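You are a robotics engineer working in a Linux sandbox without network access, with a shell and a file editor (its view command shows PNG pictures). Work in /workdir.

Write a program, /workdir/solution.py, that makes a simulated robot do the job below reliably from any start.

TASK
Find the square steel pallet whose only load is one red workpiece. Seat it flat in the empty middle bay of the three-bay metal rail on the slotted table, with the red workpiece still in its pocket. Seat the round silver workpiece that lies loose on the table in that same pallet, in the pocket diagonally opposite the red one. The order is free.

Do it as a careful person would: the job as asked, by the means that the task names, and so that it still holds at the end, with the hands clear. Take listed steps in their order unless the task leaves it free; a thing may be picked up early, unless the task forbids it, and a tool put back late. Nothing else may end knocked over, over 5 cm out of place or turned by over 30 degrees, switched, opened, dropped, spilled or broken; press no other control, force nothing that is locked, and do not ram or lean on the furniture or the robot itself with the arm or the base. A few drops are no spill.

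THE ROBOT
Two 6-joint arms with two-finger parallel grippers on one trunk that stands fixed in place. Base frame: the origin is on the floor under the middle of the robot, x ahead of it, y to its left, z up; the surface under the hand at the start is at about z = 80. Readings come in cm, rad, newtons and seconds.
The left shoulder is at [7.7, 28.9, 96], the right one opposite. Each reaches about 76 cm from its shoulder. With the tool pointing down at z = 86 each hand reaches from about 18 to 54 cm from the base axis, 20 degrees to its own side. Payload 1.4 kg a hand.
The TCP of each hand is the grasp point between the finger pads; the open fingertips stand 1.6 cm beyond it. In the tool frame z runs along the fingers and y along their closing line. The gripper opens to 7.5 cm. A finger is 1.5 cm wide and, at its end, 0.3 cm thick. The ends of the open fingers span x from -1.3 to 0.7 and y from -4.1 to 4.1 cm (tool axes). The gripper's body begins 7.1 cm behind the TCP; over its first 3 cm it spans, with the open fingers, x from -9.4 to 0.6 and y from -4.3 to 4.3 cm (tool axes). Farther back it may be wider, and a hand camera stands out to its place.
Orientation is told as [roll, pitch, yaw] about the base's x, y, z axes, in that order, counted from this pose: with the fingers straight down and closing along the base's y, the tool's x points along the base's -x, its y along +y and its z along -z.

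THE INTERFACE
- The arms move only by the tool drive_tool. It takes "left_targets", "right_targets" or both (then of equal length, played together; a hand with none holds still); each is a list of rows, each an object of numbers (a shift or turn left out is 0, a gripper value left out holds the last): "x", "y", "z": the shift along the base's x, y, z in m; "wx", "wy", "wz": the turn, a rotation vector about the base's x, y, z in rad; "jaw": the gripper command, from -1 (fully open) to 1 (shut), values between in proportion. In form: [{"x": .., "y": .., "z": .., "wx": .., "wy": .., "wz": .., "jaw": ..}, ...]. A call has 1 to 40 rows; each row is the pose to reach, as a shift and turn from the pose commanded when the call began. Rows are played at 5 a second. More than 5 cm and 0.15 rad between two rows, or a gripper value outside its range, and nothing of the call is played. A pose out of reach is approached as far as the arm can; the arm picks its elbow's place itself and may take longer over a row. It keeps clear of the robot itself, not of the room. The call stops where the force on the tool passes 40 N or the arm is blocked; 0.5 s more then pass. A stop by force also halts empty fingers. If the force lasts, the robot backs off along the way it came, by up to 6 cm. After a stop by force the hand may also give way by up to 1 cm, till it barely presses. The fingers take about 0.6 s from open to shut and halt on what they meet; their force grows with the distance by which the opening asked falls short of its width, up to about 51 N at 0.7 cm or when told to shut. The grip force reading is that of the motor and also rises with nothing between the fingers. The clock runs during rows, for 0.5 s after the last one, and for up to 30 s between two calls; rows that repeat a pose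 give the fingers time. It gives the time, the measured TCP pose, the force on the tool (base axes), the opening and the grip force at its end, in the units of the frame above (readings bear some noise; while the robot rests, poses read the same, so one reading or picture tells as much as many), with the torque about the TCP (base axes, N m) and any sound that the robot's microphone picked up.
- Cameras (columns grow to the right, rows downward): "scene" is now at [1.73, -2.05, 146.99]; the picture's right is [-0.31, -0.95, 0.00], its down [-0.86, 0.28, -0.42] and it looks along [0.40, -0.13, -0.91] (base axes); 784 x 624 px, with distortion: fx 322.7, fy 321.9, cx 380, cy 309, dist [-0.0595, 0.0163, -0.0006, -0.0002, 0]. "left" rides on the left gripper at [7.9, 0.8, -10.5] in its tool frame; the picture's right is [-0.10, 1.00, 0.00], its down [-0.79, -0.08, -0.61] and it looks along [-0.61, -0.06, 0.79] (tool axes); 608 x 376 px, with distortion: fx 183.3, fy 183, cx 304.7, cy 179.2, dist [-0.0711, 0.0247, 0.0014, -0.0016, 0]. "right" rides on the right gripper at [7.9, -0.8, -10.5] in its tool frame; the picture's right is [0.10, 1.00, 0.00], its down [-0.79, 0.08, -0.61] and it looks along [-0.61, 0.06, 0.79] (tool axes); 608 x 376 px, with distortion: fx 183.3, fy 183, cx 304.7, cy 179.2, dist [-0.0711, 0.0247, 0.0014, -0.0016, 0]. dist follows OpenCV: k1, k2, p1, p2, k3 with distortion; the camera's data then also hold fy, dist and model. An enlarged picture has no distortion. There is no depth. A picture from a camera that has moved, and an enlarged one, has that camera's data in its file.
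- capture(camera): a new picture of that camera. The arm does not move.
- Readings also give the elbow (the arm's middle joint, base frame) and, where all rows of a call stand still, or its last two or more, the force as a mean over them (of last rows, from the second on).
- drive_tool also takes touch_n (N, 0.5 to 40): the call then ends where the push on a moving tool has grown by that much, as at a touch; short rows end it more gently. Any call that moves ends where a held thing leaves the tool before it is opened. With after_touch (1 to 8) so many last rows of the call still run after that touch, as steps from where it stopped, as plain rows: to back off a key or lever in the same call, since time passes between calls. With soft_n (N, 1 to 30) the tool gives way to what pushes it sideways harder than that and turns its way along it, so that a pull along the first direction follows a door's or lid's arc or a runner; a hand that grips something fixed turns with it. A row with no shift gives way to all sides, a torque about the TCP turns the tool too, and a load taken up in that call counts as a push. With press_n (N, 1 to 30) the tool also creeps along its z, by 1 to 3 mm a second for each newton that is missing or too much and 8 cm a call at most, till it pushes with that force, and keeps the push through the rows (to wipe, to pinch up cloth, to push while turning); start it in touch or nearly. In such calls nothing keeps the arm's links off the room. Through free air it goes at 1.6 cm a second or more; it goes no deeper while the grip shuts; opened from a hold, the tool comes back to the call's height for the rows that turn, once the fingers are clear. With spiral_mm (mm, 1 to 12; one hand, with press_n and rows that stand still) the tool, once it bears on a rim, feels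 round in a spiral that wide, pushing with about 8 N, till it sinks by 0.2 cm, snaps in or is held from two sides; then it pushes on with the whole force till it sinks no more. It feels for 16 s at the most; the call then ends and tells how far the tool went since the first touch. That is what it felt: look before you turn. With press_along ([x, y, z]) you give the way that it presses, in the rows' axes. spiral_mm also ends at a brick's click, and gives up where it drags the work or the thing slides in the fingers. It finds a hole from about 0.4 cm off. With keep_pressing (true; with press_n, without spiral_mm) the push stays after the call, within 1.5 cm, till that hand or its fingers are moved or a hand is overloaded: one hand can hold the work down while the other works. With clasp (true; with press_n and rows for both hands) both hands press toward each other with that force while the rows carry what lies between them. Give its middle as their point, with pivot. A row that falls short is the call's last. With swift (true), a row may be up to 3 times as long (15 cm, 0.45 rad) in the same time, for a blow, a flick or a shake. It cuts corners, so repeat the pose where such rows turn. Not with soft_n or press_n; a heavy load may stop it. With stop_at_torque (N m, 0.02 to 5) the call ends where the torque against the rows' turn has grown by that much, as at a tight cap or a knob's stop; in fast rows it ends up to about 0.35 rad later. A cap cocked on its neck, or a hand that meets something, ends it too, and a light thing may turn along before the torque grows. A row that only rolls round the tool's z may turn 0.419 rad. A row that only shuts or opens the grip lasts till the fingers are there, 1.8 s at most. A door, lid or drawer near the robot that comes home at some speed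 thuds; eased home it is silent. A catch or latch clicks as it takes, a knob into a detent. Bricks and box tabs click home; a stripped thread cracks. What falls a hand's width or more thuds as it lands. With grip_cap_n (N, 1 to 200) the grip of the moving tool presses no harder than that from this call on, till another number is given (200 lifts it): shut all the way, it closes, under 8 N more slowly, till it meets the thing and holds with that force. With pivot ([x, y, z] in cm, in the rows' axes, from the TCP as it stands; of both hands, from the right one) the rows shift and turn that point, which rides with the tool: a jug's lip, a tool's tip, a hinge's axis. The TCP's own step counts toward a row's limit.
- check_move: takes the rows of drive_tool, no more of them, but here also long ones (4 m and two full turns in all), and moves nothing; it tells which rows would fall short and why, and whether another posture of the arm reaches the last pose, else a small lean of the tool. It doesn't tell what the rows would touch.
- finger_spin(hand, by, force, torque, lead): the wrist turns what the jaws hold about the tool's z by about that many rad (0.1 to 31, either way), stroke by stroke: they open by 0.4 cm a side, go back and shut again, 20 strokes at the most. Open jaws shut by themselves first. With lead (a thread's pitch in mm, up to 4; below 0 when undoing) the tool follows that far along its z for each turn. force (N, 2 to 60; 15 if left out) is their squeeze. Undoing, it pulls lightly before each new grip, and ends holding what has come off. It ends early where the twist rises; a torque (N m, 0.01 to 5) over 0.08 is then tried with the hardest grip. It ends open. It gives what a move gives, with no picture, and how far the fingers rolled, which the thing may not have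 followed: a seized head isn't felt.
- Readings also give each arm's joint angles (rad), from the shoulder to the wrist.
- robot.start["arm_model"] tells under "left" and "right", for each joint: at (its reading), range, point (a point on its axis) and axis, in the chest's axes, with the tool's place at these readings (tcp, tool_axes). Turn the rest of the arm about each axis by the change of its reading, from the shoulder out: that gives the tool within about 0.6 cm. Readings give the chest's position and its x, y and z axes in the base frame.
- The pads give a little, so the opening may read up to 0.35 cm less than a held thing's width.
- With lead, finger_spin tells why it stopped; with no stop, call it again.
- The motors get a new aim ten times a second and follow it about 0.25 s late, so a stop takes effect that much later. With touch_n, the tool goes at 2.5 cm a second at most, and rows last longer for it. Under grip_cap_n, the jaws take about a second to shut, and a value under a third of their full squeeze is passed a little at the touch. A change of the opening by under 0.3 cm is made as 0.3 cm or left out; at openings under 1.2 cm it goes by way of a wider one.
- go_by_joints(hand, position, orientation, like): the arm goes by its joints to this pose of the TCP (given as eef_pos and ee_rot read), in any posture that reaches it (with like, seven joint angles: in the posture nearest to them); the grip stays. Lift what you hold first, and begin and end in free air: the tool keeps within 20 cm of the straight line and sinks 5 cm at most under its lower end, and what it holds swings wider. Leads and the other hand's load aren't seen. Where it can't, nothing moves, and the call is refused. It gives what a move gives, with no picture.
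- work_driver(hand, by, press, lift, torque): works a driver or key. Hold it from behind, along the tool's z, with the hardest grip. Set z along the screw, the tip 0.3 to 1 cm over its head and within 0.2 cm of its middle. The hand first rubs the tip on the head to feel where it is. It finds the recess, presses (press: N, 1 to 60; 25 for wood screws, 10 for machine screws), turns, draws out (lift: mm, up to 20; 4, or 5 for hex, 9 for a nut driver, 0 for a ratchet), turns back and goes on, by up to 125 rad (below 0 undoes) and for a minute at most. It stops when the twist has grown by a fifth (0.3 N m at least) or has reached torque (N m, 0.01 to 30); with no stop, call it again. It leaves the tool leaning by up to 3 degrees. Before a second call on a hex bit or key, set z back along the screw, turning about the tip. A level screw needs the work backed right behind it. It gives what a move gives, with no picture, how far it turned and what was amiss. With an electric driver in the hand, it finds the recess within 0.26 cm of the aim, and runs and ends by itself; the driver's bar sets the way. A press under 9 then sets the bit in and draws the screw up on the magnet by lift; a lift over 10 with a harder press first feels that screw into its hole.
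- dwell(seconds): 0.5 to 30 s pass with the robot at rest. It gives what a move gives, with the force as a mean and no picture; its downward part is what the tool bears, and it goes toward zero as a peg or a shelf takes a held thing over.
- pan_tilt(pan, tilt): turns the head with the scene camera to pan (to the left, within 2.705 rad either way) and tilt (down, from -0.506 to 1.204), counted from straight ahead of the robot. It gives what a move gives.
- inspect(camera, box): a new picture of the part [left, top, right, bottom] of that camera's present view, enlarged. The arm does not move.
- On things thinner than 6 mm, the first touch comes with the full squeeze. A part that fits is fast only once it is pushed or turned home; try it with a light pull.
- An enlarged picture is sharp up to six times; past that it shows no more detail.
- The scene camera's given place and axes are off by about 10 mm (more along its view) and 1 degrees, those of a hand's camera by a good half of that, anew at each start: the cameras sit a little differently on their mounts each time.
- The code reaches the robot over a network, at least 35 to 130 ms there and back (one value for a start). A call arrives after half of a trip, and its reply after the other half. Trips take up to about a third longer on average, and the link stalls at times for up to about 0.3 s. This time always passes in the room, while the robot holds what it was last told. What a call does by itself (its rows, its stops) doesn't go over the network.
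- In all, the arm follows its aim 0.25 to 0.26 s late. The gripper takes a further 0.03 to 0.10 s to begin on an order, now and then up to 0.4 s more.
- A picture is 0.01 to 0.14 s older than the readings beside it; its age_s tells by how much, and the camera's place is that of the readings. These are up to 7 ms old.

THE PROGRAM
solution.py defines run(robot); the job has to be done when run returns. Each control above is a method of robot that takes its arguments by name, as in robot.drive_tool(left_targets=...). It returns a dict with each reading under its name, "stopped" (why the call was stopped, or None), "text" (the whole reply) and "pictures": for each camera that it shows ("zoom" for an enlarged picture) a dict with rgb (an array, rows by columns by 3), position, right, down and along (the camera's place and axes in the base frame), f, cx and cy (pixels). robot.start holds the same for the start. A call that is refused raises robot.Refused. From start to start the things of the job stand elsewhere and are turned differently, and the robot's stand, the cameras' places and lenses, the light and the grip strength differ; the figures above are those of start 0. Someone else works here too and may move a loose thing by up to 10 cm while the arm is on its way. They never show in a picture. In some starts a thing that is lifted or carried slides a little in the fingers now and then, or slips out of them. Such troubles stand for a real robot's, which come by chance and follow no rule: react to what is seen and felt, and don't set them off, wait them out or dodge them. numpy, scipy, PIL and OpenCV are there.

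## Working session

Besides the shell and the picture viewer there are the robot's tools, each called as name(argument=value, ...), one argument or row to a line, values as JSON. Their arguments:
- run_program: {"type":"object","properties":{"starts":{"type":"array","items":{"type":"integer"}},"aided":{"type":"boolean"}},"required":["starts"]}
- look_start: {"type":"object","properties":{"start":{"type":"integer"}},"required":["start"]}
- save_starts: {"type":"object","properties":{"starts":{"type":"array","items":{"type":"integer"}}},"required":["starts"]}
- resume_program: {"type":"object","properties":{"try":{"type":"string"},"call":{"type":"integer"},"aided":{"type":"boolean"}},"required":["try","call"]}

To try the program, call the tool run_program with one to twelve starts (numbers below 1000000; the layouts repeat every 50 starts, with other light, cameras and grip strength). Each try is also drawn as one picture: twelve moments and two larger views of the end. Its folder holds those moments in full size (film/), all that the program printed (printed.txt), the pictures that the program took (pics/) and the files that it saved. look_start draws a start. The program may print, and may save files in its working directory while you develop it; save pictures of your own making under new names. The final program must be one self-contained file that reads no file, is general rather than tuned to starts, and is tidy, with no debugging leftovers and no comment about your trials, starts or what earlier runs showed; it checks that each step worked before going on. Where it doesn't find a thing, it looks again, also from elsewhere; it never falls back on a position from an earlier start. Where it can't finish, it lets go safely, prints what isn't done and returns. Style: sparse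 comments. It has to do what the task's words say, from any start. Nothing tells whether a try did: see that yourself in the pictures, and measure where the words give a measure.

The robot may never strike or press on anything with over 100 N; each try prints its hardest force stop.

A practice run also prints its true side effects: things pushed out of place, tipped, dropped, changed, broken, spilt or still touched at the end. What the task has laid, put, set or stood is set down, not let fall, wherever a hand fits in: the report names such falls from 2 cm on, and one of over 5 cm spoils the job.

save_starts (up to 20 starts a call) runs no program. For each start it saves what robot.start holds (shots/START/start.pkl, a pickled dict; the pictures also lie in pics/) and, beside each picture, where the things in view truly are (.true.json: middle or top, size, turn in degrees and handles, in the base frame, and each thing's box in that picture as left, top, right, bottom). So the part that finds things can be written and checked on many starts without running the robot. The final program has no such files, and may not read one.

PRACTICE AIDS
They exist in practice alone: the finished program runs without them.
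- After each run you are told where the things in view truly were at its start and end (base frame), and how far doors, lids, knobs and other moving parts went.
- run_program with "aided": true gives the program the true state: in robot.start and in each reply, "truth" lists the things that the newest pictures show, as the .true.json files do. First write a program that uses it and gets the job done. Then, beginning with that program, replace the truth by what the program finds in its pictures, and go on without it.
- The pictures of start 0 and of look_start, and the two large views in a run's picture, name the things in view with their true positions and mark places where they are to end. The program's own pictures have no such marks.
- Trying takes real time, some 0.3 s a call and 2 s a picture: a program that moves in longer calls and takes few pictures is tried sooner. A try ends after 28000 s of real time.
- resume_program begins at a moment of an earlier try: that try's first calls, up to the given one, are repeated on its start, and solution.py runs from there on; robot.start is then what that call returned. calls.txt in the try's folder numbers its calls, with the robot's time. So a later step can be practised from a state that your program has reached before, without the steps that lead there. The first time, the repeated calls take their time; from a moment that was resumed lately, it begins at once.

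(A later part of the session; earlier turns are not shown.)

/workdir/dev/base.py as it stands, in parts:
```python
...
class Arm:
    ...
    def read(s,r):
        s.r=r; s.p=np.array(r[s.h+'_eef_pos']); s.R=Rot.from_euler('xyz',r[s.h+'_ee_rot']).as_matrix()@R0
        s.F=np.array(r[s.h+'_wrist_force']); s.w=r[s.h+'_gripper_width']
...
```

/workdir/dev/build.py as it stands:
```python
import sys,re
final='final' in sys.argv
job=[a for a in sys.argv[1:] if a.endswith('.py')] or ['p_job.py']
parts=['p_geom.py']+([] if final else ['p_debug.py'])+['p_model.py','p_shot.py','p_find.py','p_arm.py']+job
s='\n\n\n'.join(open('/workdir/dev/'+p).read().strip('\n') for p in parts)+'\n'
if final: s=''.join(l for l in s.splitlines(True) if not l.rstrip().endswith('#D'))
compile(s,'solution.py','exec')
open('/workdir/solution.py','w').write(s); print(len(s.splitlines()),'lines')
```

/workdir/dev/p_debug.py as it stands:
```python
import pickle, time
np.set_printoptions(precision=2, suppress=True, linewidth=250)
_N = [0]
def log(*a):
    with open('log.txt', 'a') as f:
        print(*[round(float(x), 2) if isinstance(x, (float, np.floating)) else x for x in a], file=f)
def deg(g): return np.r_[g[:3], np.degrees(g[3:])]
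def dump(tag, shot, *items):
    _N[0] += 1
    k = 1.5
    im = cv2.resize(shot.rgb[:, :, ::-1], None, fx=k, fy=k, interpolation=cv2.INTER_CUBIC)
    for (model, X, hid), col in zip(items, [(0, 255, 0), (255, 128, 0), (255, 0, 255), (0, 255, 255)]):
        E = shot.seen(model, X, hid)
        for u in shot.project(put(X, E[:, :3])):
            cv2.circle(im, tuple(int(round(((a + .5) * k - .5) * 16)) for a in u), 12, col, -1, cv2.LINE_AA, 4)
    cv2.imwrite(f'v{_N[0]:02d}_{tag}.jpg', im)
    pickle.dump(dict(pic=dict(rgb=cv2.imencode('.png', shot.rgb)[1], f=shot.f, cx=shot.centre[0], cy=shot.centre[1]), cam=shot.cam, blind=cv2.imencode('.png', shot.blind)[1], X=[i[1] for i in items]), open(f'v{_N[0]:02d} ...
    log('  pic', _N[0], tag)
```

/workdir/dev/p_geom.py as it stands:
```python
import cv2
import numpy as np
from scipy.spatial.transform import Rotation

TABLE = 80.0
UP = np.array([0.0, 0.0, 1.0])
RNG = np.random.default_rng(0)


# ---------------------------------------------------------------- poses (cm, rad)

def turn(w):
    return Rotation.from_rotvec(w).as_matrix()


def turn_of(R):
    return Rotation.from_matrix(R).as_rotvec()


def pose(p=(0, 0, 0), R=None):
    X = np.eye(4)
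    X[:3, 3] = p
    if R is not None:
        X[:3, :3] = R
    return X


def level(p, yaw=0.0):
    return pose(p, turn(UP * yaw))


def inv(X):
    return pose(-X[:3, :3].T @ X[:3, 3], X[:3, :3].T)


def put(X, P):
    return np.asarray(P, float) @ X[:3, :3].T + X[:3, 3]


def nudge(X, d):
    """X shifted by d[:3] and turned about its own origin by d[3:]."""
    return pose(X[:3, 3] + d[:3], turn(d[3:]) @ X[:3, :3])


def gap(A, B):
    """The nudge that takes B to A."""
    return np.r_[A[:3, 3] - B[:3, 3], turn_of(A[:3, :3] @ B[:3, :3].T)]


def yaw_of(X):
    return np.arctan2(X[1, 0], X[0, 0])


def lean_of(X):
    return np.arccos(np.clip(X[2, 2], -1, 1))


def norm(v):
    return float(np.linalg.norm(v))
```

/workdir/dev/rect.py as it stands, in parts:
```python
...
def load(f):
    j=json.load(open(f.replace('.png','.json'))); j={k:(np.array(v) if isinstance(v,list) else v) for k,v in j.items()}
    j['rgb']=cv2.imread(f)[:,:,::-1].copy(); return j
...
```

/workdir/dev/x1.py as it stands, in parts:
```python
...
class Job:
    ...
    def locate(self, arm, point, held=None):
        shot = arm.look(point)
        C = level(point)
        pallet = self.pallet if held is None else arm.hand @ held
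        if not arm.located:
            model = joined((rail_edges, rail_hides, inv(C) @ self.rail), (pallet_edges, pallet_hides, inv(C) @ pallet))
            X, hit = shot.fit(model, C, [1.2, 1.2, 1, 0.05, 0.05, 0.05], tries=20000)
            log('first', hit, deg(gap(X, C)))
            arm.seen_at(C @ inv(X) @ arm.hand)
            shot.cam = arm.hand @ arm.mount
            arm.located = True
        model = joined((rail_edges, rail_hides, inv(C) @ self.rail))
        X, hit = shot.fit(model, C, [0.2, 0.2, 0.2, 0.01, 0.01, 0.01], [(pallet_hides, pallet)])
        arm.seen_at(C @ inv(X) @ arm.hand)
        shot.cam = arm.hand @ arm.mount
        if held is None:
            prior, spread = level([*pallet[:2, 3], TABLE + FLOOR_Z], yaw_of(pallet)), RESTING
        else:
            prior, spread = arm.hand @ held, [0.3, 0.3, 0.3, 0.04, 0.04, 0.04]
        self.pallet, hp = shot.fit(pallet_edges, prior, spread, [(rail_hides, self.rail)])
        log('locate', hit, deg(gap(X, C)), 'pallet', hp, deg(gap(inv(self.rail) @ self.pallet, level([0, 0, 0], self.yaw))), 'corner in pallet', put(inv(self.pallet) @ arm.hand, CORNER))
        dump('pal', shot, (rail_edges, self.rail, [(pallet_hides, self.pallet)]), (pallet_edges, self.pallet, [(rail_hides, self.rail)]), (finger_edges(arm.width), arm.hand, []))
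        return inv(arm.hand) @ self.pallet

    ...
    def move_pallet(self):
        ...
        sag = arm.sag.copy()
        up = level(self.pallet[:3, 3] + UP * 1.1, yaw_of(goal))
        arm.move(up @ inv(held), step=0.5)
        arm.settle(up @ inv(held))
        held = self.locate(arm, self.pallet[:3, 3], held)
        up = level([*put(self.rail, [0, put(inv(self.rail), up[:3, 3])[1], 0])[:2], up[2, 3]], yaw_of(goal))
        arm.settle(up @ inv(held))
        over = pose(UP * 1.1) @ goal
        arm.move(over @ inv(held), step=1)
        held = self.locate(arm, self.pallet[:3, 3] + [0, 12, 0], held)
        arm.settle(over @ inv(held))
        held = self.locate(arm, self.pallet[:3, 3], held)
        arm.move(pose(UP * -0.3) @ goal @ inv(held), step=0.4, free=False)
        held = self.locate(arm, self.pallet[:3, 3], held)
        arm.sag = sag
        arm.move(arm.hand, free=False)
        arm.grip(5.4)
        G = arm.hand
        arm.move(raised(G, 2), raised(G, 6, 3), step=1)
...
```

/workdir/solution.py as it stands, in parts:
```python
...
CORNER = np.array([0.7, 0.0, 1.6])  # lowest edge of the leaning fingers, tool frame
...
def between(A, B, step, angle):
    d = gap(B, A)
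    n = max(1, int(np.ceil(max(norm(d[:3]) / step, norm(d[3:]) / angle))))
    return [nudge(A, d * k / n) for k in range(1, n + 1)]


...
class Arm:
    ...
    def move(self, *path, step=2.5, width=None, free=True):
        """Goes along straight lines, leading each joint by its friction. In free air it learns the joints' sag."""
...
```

run_program(
  starts=[3],
  aided=true,
)

```text
start 3: the program ran to its end; ended at 180 s after 155 calls; force stops 0; side effects: none; picture: runs/011_start3/film.png
truly, at the start (base frame, cm): steel pallet three middle [60.0, 1.0, 81.0], turned -90.0 degrees; middle rail bay top [60.0, 13.4, 80.3], turned -90.0 degrees; silver workpiece middle [42.9, 0.3, 81.2], turned -123.0 degrees; front left pocket of pallet three top [57.3, 3.7, 80.6], turned -90.0 degrees; steel pallet two middle [60.0, 25.8, 81.0], turned -90.0 degrees; red workpiece middle [62.7, -1.7, 81.8], turned -90.0 degrees
truly, at the end (base frame, cm): steel pallet three middle [60.0, 1.0, 81.0], turned -90.0 degrees; middle rail bay top [60.0, 13.4, 80.3], turned -90.0 degrees; silver workpiece middle [42.9, 0.3, 81.2], turned -123.0 degrees; front left pocket of pallet three top [57.3, 3.7, 80.6], turned -90.0 degrees; red workpiece middle [62.7, -1.7, 81.8], turned -90.0 degrees; steel pallet two middle [60.0, 25.8, 81.0], turned -90.0 degrees; near arm right jaw middle [50.0, -46.9, 81.8], slid to -0.0 (shut -0.4, open 1.7); near arm wrist middle [53.7, -48.7, 86.6], turned to 2.0 degrees (shut -60.0, open 70.0); near arm left jaw middle [50.0, -50.5, 81.8], slid to -0.0 (shut -0.4, open 1.7); near arm forearm middle [60.8, -48.7, 95.0], turned to 48.0 degrees (shut -30.0, open 60.0); red air valve middle [46.5, -51.9, 75.1],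 turned to 0.0 degrees (shut 0.0, open 90.0); near arm upper link middle [66.5, -49.7, 95.7], turned to 0.0 degrees (shut -12.0, open 40.0)
truly, parts that move: near arm right jaw slides from -4 (shut) to 17 (open) mm: -0 at the start, -0 to -0 on the way, -0 at the end; near arm wrist turns from -60 (shut) to 70 (open) degrees: 2 at the start, 2 to 2 on the way, 2 at the end; near arm left jaw slides from -4 (shut) to 17 (open) mm: -0 at the start, -0 to -0 on the way, -0 at the end; near arm forearm turns from -30 (shut) to 60 (open) degrees: 48 at the start, 48 to 48 on the way, 48 at the end; red air valve turns from 0 (shut) to 90 (open) degrees: 0 at the start, 0 to 0 on the way, 0 at the end; near arm upper link turns from -12 (shut) to 40 (open) degrees: 0 at the start, 0 to 0 on the way, 0 at the end
```

```bash
cd /workdir/dev; tail -8 ../runs/011_start3/log.txt; python3 - <<'E'
import numpy as np
np.set_printoptions(precision=2,suppress=True,linewidth=170)
o=np.load('../runs/011_start3/o.npy').reshape(2,12,5,-1)
for p in o:
    print('mean',p[:,:,:3].mean(0).T,'\nrms',np.sqrt((p[:,:,:3]**2).mean(0)).T)
    print('joint rms',100*np.sqrt((p[:,:,6:12]**2).mean(0)).T)
print((o[0,:4].reshape(20,-1)*np.r_[1,1,1,[100]*21])[:,[0,1,2,6,7,8,9,13,14,15,19,20,21]])
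E
```

```text
[ 49.6  62.  136.8  65.4 152.2  -9.3]
[ 49.6  62.  136.8  65.4 152.2  -9.3]
[ 49.6  62.  136.8  65.4 152.2  -9.3]
[ 49.6  62.  136.8  65.4 152.2  -9.3]
[ 49.6  62.  136.8  65.4 152.2  -9.3]
[ 49.6  62.  136.8  65.4 152.2  -9.3]
[ 49.6  62.  136.8  65.4 152.2  -9.3]
[ 49.6  62.  136.7  65.4 152.2  -9.3]
mean [[-0.06 -0.02  0.01 -0.    0.03]
 [ 0.03  0.04 -0.04  0.03 -0.01]
 [ 0.08 -0.05  0.04 -0.04  0.  ]] 
rms [[0.12 0.09 0.09 0.09 0.1 ]
 [0.13 0.09 0.12 0.08 0.11]
 [0.17 0.12 0.15 0.11 0.24]]
joint rms [[0.25 0.16 0.15 0.15 0.2 ]
 [0.45 0.2  0.37 0.37 0.39]
 [0.52 0.52 0.74 0.6  0.54]
 [0.45 0.45 0.5  0.43 0.6 ]
 [0.27 0.24 0.2  0.16 0.26]
 [0.2  0.24 0.18 0.15 0.14]]
mean [[-0.06 -0.03 -0.01 -0.01  0.05]
 [ 0.03  0.02 -0.02 -0.01 -0.02]
 [ 0.02 -0.04 -0.04 -0.03  0.02]] 
rms [[0.11 0.1  0.07 0.1  0.06]
 [0.11 0.13 0.12 0.1  0.12]
 [0.12 0.09 0.07 0.1  0.07]]
joint rms [[0.21 0.23 0.24 0.25 0.21]
 [0.31 0.12 0.11 0.13 0.28]
 [0.45 0.35 0.36 0.47 0.5 ]
 [0.51 0.23 0.32 0.41 0.32]
 [0.29 0.24 0.22 0.28 0.13]
 [0.18 0.15 0.29 0.35 0.17]]
[[-0.14 -0.05  0.05  0.24 -0.15 -0.03  0.43  1.2   6.6  -8.   -0.45  0.59 -0.41]
 [ 0.06  0.24 -0.23 -0.36  0.26  0.16  0.24  0.4   0.2  -0.2  -0.53  0.54 -0.48]
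 [ 0.13 -0.11  0.44  0.04  0.04 -1.49  0.69 -0.2  -1.7   0.5  -0.54  1.   -0.7 ]
 [-0.07 -0.08  0.18  0.24 -0.62  0.61 -0.43 -0.7   2.2  -1.2  -0.35  0.79 -0.55]
 [ 0.18  0.15  0.04 -0.36 -0.41  0.79 -0.91  0.2   0.2  -0.5  -0.22  0.54 -0.27]
 [-0.03  0.16 -0.   -0.36 -0.3   0.45  0.16  2.7   3.2  -5.9  -0.05 -0.27  0.18]
 [ 0.1  -0.1   0.08 -0.06  0.19 -0.42 -0.26  0.5  -0.9  -0.4  -0.11 -0.13  0.26]
 [-0.13  0.06 -0.05 -0.06 -0.02 -0.01  0.63 -0.2   0.4   0.9  -0.1  -0.13  0.07]
 [-0.15 -0.02 -0.13  0.14 -0.19  0.74 -0.23 -0.2   0.8  -0.9  -0.04 -0.36  0.15]
 [-0.04 -0.06  0.11  0.14 -0.02 -0.4   0.43  0.2  -1.2   0.7  -0.04 -0.22  0.01]
 [-0.12 -0.08  0.06  0.11 -0.38  0.49 -0.2   2.1   5.6  -7.5   0.1  -0.51  0.28]
 [-0.07  0.05  0.03  0.11 -0.38  0.5  -0.    0.    0.    0.2   0.21 -0.66  0.28]
 [-0.08 -0.09 -0.01  0.11  0.1  -0.16  0.17  0.5  -0.7   0.2   0.18 -0.6   0.22]
 [ 0.04 -0.01 -0.08 -0.09  0.39 -0.44  0.15  0.3  -0.3   0.    0.06 -0.46  0.17]
 [ 0.06 -0.    0.02  0.11  0.29 -0.63  0.35 -0.1  -0.2   0.2  -0.03 -0.27  0.06]
 [ 0.02  0.15 -0.04 -0.16  0.06 -0.12  0.46  4.    3.5  -5.4   0.29 -0.55  0.42]
 [-0.07 -0.   -0.01  0.14  0.06 -0.21  0.45  0.   -0.1   0.    0.27 -0.49  0.28]
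 [-0.07 -0.   -0.01  0.14  0.06 -0.21  0.45  0.    0.    0.    0.25 -0.43  0.15]
 [-0.09  0.01 -0.04  0.14  0.06 -0.12  0.46  0.    0.1   0.    0.23 -0.39  0.01]
 [-0.1  -0.06 -0.63  0.14  0.81  0.68 -0.78  0.7   0.9  -1.3   0.   -0.63  0.26]]
```

View /workdir/runs/009_start0/film.png

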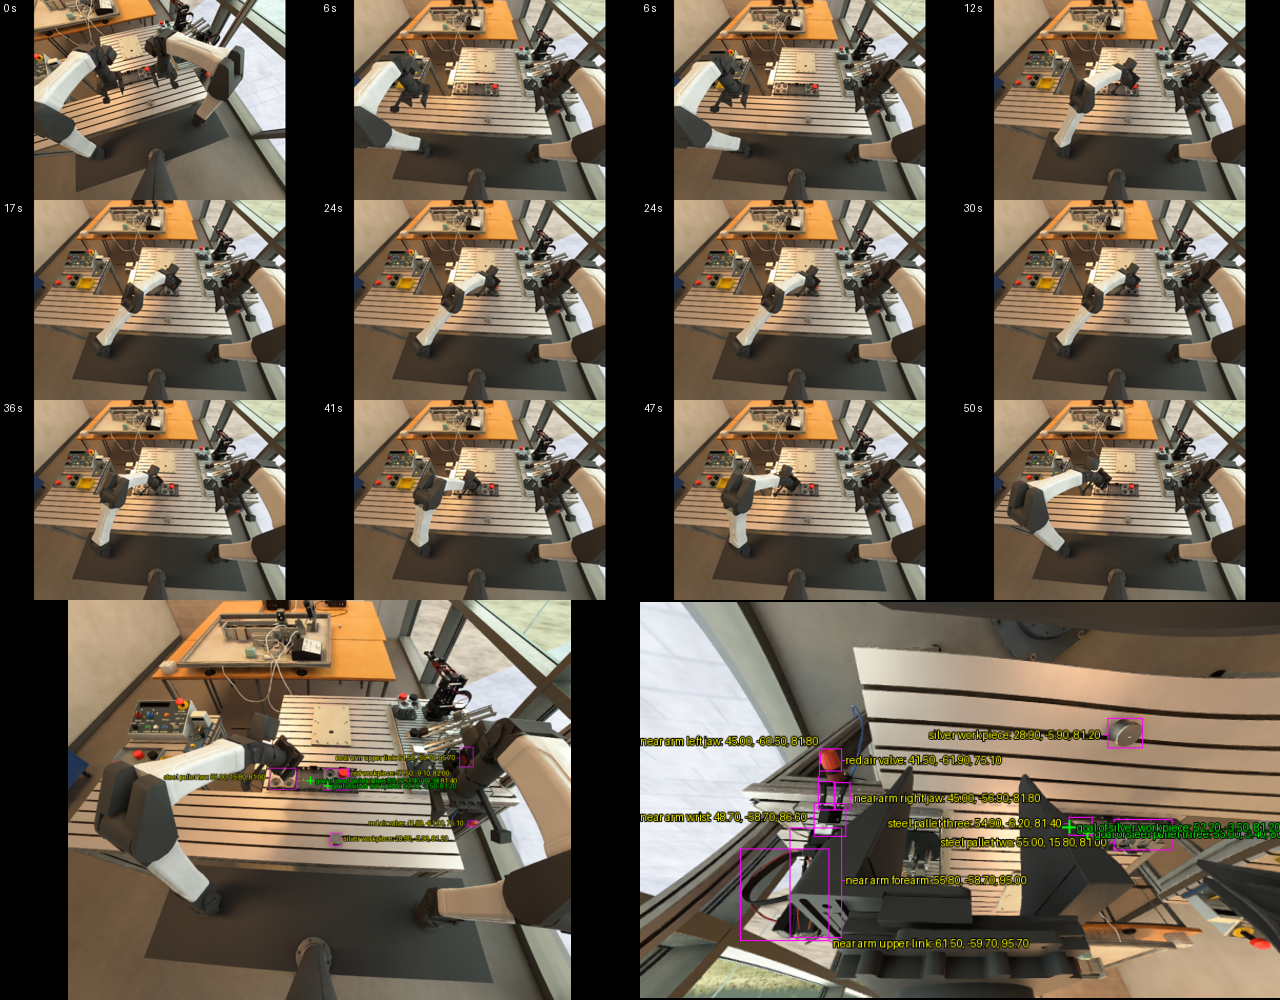

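```bash
cd /workdir/runs/009_start0; ls film; cat calls.txt | tr '\n' ';'
```

```text
00_0s.png
01_6s.png
02_6s.png
03_12s.png
04_17s.png
05_24s.png
06_24s.png
07_30s.png
08_36s.png
09_41s.png
10_47s.png
11_50s.png
1 0.1 s inspect;2 2.4 s drive_tool;3 2.5 s inspect;4 4.5 s drive_tool;5 5.9 s pan_tilt;6 6.0 s capture;7 6.1 s inspect;8 7.5 s inspect;9 12.2 s drive_tool;10 12.3 s inspect;11 14.5 s drive_tool;12 14.8 s inspect;13 16.5 s drive_tool;14 17.5 s drive_tool;15 18.6 s drive_tool;16 19.6 s drive_tool;17 19.7 s inspect;18 21.3 s drive_tool;19 21.4 s inspect;20 23.5 s drive_tool;21 23.6 s inspect;22 25.3 s drive_tool;23 26.3 s drive_tool;24 27.3 s drive_tool;25 28.3 s drive_tool;26 28.4 s inspect;27 29.7 s drive_tool;28 30.7 s drive_tool;29 31.7 s drive_tool;30 33.9 s drive_tool;31 34.0 s inspect;32 36.2 s drive_tool;33 37.2 s drive_tool;34 38.2 s drive_tool;35 38.3 s inspect;36 41.4 s drive_tool;37 41.5 s inspect;38 42.8 s drive_tool;39 45.0 s drive_tool;40 47.5 s drive_tool;41 47.6 s inspect;42 49.7 s drive_tool;
```

```bash
cd /workdir/dev; python3 - <<'E'
s=open('x1.py').read()
s=s.replace("""        arm.move(over @ inv(held), step=1)
        held = self.locate(arm, self.pallet[:3, 3] + [0, 12, 0], held)
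""","""        for X in between(up, over, 3.2, 1):
            if not arm.move(X @ inv(held), step=1):
                return
            held = self.locate(arm, X[:3, 3], held)
""")
s=s.replace("'corner in pallet', put(inv(self.pallet) @ arm.hand, CORNER))","'corner in pallet', put(inv(self.pallet) @ arm.hand, CORNER), 'tilt', np.degrees(np.arccos(-(inv(self.pallet) @ arm.hand)[2, 2])))")
open('x1.py','w').write(s)
E
python3 build.py x1.py
```

```text
757 lines
```

run_program(
  starts=[0,9,20],
  aided=true,
)

```text
start 0: the program ran to its end; ended at 49 s after 45 calls; force stops 0; side effects: none; picture: runs/012_start0/film.png
truly, at the start (base frame, cm): steel pallet three middle [55.0, -9.0, 81.0], turned -90.0 degrees; middle rail bay top [55.0, 3.4, 80.3], turned -90.0 degrees; silver workpiece middle [28.9, -5.9, 81.2], turned -20.0 degrees; front left pocket of pallet three top [52.3, -6.3, 80.6], turned -90.0 degrees; steel pallet two middle [55.0, 15.8, 81.0], turned -90.0 degrees; red workpiece middle [57.7, -11.7, 81.8], turned -90.0 degrees
truly, at the end (base frame, cm): steel pallet three middle [55.0, 3.7, 81.0], turned -90.0 degrees; middle rail bay top [55.0, 3.4, 80.3], turned -90.0 degrees; silver workpiece middle [28.9, -5.9, 81.2], turned -20.0 degrees; front left pocket of pallet three top [52.2, 6.4, 80.6], turned -90.0 degrees; steel pallet two middle [55.0, 15.8, 81.0], turned -90.0 degrees; red workpiece middle [57.8, 1.0, 81.8], turned -88.0 degrees; near arm right jaw middle [45.0, -56.9, 81.8], slid to -0.0 (shut -0.4, open 1.7); near arm wrist middle [48.7, -58.7, 86.6], turned to 2.0 degrees (shut -60.0, open 70.0); near arm left jaw middle [45.0, -60.5, 81.8], slid to -0.0 (shut -0.4, open 1.7); near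 arm forearm middle [55.8, -58.7, 95.0], turned to 48.0 degrees (shut -30.0, open 60.0); red air valve middle [41.5, -61.9, 75.1], turned to 0.0 degrees (shut 0.0, open 90.0); near arm upper link middle [61.5, -59.7, 95.7], turned to 0.0 degrees (shut -12.0, open 40.0)
truly, parts that move: near arm right jaw slides from -4 (shut) to 17 (open) mm: -0 at the start, -0 to -0 on the way, -0 at the end; near arm wrist turns from -60 (shut) to 70 (open) degrees: 2 at the start, 2 to 2 on the way, 2 at the end; near arm left jaw slides from -4 (shut) to 17 (open) mm: -0 at the start, -0 to -0 on the way, -0 at the end; near arm forearm turns from -30 (shut) to 60 (open) degrees: 48 at the start, 48 to 48 on the way, 48 at the end; red air valve turns from 0 (shut) to 90 (open) degrees: 0 at the start, 0 to 0 on the way, 0 at the end; near arm upper link turns from -12 (shut) to 40 (open) degrees: 0 at the start, 0 to 0 on the way, 0 at the end

start 9: the program ran to its end; ended at 49 s after 45 calls; force stops 0; side effects: none; picture: runs/012_start9/film.png
truly, at the start (base frame, cm): steel pallet three middle [55.0, -9.0, 81.0], turned -90.0 degrees; middle rail bay top [55.0, 3.4, 80.3], turned -90.0 degrees; silver workpiece middle [26.5, 5.4, 81.2], turned 155.0 degrees; front left pocket of pallet three top [52.3, -6.3, 80.6], turned -90.0 degrees; near arm right jaw middle [45.0, -56.9, 81.8], slid to -0.0 (shut -0.4, open 1.7); near arm wrist middle [48.7, -58.7, 86.6], turned to 2.0 degrees (shut -60.0, open 70.0); near arm left jaw middle [45.0, -60.5, 81.8], slid to -0.0 (shut -0.4, open 1.7); red air valve middle [41.5, -61.9, 75.1], turned to 0.0 degrees (shut 0.0, open 90.0); near arm forearm middle [55.8, -58.7, 95.0], turned to 48.0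 degrees (shut -30.0, open 60.0); steel pallet two middle [55.0, 15.8, 81.0], turned -90.0 degrees; near arm upper link middle [61.5, -59.7, 95.7], turned to 0.0 degrees (shut -12.0, open 40.0); near arm turret middle [62.6, -58.4, 87.1], turned to 0.0 degrees (shut -110.0, open 12.0); red workpiece middle [57.7, -11.7, 81.8], turned -90.0 degrees
truly, at the end (base frame, cm): steel pallet three middle [54.9, 4.0, 81.0], turned -90.0 degrees; middle rail bay top [55.0, 3.4, 80.3], turned -90.0 degrees; silver workpiece middle [26.5, 5.4, 81.2], turned 155.0 degrees; front left pocket of pallet three top [52.2, 6.7, 80.6], turned -90.0 degrees; steel pallet two middle [55.0, 15.8, 81.0], turned -90.0 degrees; red workpiece middle [57.5, 1.4, 81.8], turned -82.0 degrees; near arm right jaw middle [45.0, -56.9, 81.8], slid to -0.0 (shut -0.4, open 1.7); near arm wrist middle [48.7, -58.7, 86.6], turned to 2.0 degrees (shut -60.0, open 70.0); near arm left jaw middle [45.0, -60.5, 81.8], slid to -0.0 (shut -0.4, open 1.7); near arm forearm middle [55.8, -58.7, 95.0], turned to 48.0 degrees (shut -30.0, open 60.0); red air valve middle [41.5, -61.9, 75.1], turned to 0.0 degrees (shut 0.0, open 90.0); near arm upper link middle [61.5, -59.7, 95.7], turned to 0.0 degrees (shut -12.0, open 40.0)
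truly, parts that move: near arm right jaw slides from -4 (shut) to 17 (open) mm: -0 at the start, -0 to -0 on the way, -0 at the end; near arm wrist turns from -60 (shut) to 70 (open) degrees: 2 at the start, 2 to 2 on the way, 2 at the end; near arm left jaw slides from -4 (shut) to 17 (open) mm: -0 at the start, -0 to -0 on the way, -0 at the end; red air valve turns from 0 (shut) to 90 (open) degrees: 0 at the start, 0 to 0 on the way, 0 at the end; near arm forearm turns from -30 (shut) to 60 (open) degrees: 48 at the start, 48 to 48 on the way, 48 at the end; near arm upper link turns from -12 (shut) to 40 (open) degrees: 0 at the start, 0 to 0 on the way, 0 at the end; near arm turret turns from -110 (shut) to 12 (open) degrees: 0 at the start, 0 to 0 on the way, 0 at the end

start 20: the program ran to its end; ended at 51 s after 46 calls; force stops 0; side effects: none; picture: runs/012_start20/film.png
truly, at the start (base frame, cm): steel pallet three middle [55.2, 1.5, 81.0], turned -180.0 degrees; middle rail bay top [55.0, 13.4, 80.3], turned -90.0 degrees; silver workpiece middle [42.4, 8.9, 81.2], turned -125.0 degrees; front left pocket of pallet three top [57.9, 4.2, 80.6], turned -180.0 degrees; red workpiece middle [52.7, -1.2, 81.8], turned -180.0 degrees; steel pallet two middle [55.0, 25.8, 81.0], turned -90.0 degrees; near arm right jaw middle [45.0, -46.9, 81.8], slid to -0.0 (shut -0.4, open 1.7); near arm wrist middle [48.7, -48.7, 86.6], turned to 2.0 degrees (shut -60.0, open 70.0)
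truly, at the end (base frame, cm): steel pallet three middle [54.8, 13.2, 81.0], turned 179.0 degrees; middle rail bay top [55.0, 13.4, 80.3], turned -90.0 degrees; silver workpiece middle [42.4, 8.9, 81.2], turned -125.0 degrees; front left pocket of pallet three top [57.5, 15.8, 80.6], turned 179.0 degrees; red workpiece middle [52.0, 10.4, 81.8], turned 178.0 degrees; steel pallet two middle [55.0, 25.8, 81.0], turned -90.0 degrees
truly, parts that move: near arm right jaw slides from -4 (shut) to 17 (open) mm: -0 at the start, -0 to -0 on the way, -0 at the end; near arm wrist turns from -60 (shut) to 70 (open) degrees: 2 at the start, 2 to 2 on the way, 2 at the end; near arm left jaw slides from -4 (shut) to 17 (open) mm: -0 at the start, -0 to -0 on the way, -0 at the end; near arm forearm turns from -30 (shut) to 60 (open) degrees: 48 at the start, 48 to 48 on the way, 48 at the end; red air valve turns from 0 (shut) to 90 (open) degrees: 0 at the start, 0 to 0 on the way, 0 at the end; near arm upper link turns from -12 (shut) to 40 (open) degrees: 0 at the start, 0 to 0 on the way, 0 at the end; near arm turret turns from -110 (shut) to 12 (open) degrees: 0 at the start, 0 to 0 on the way, 0 at the end
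```

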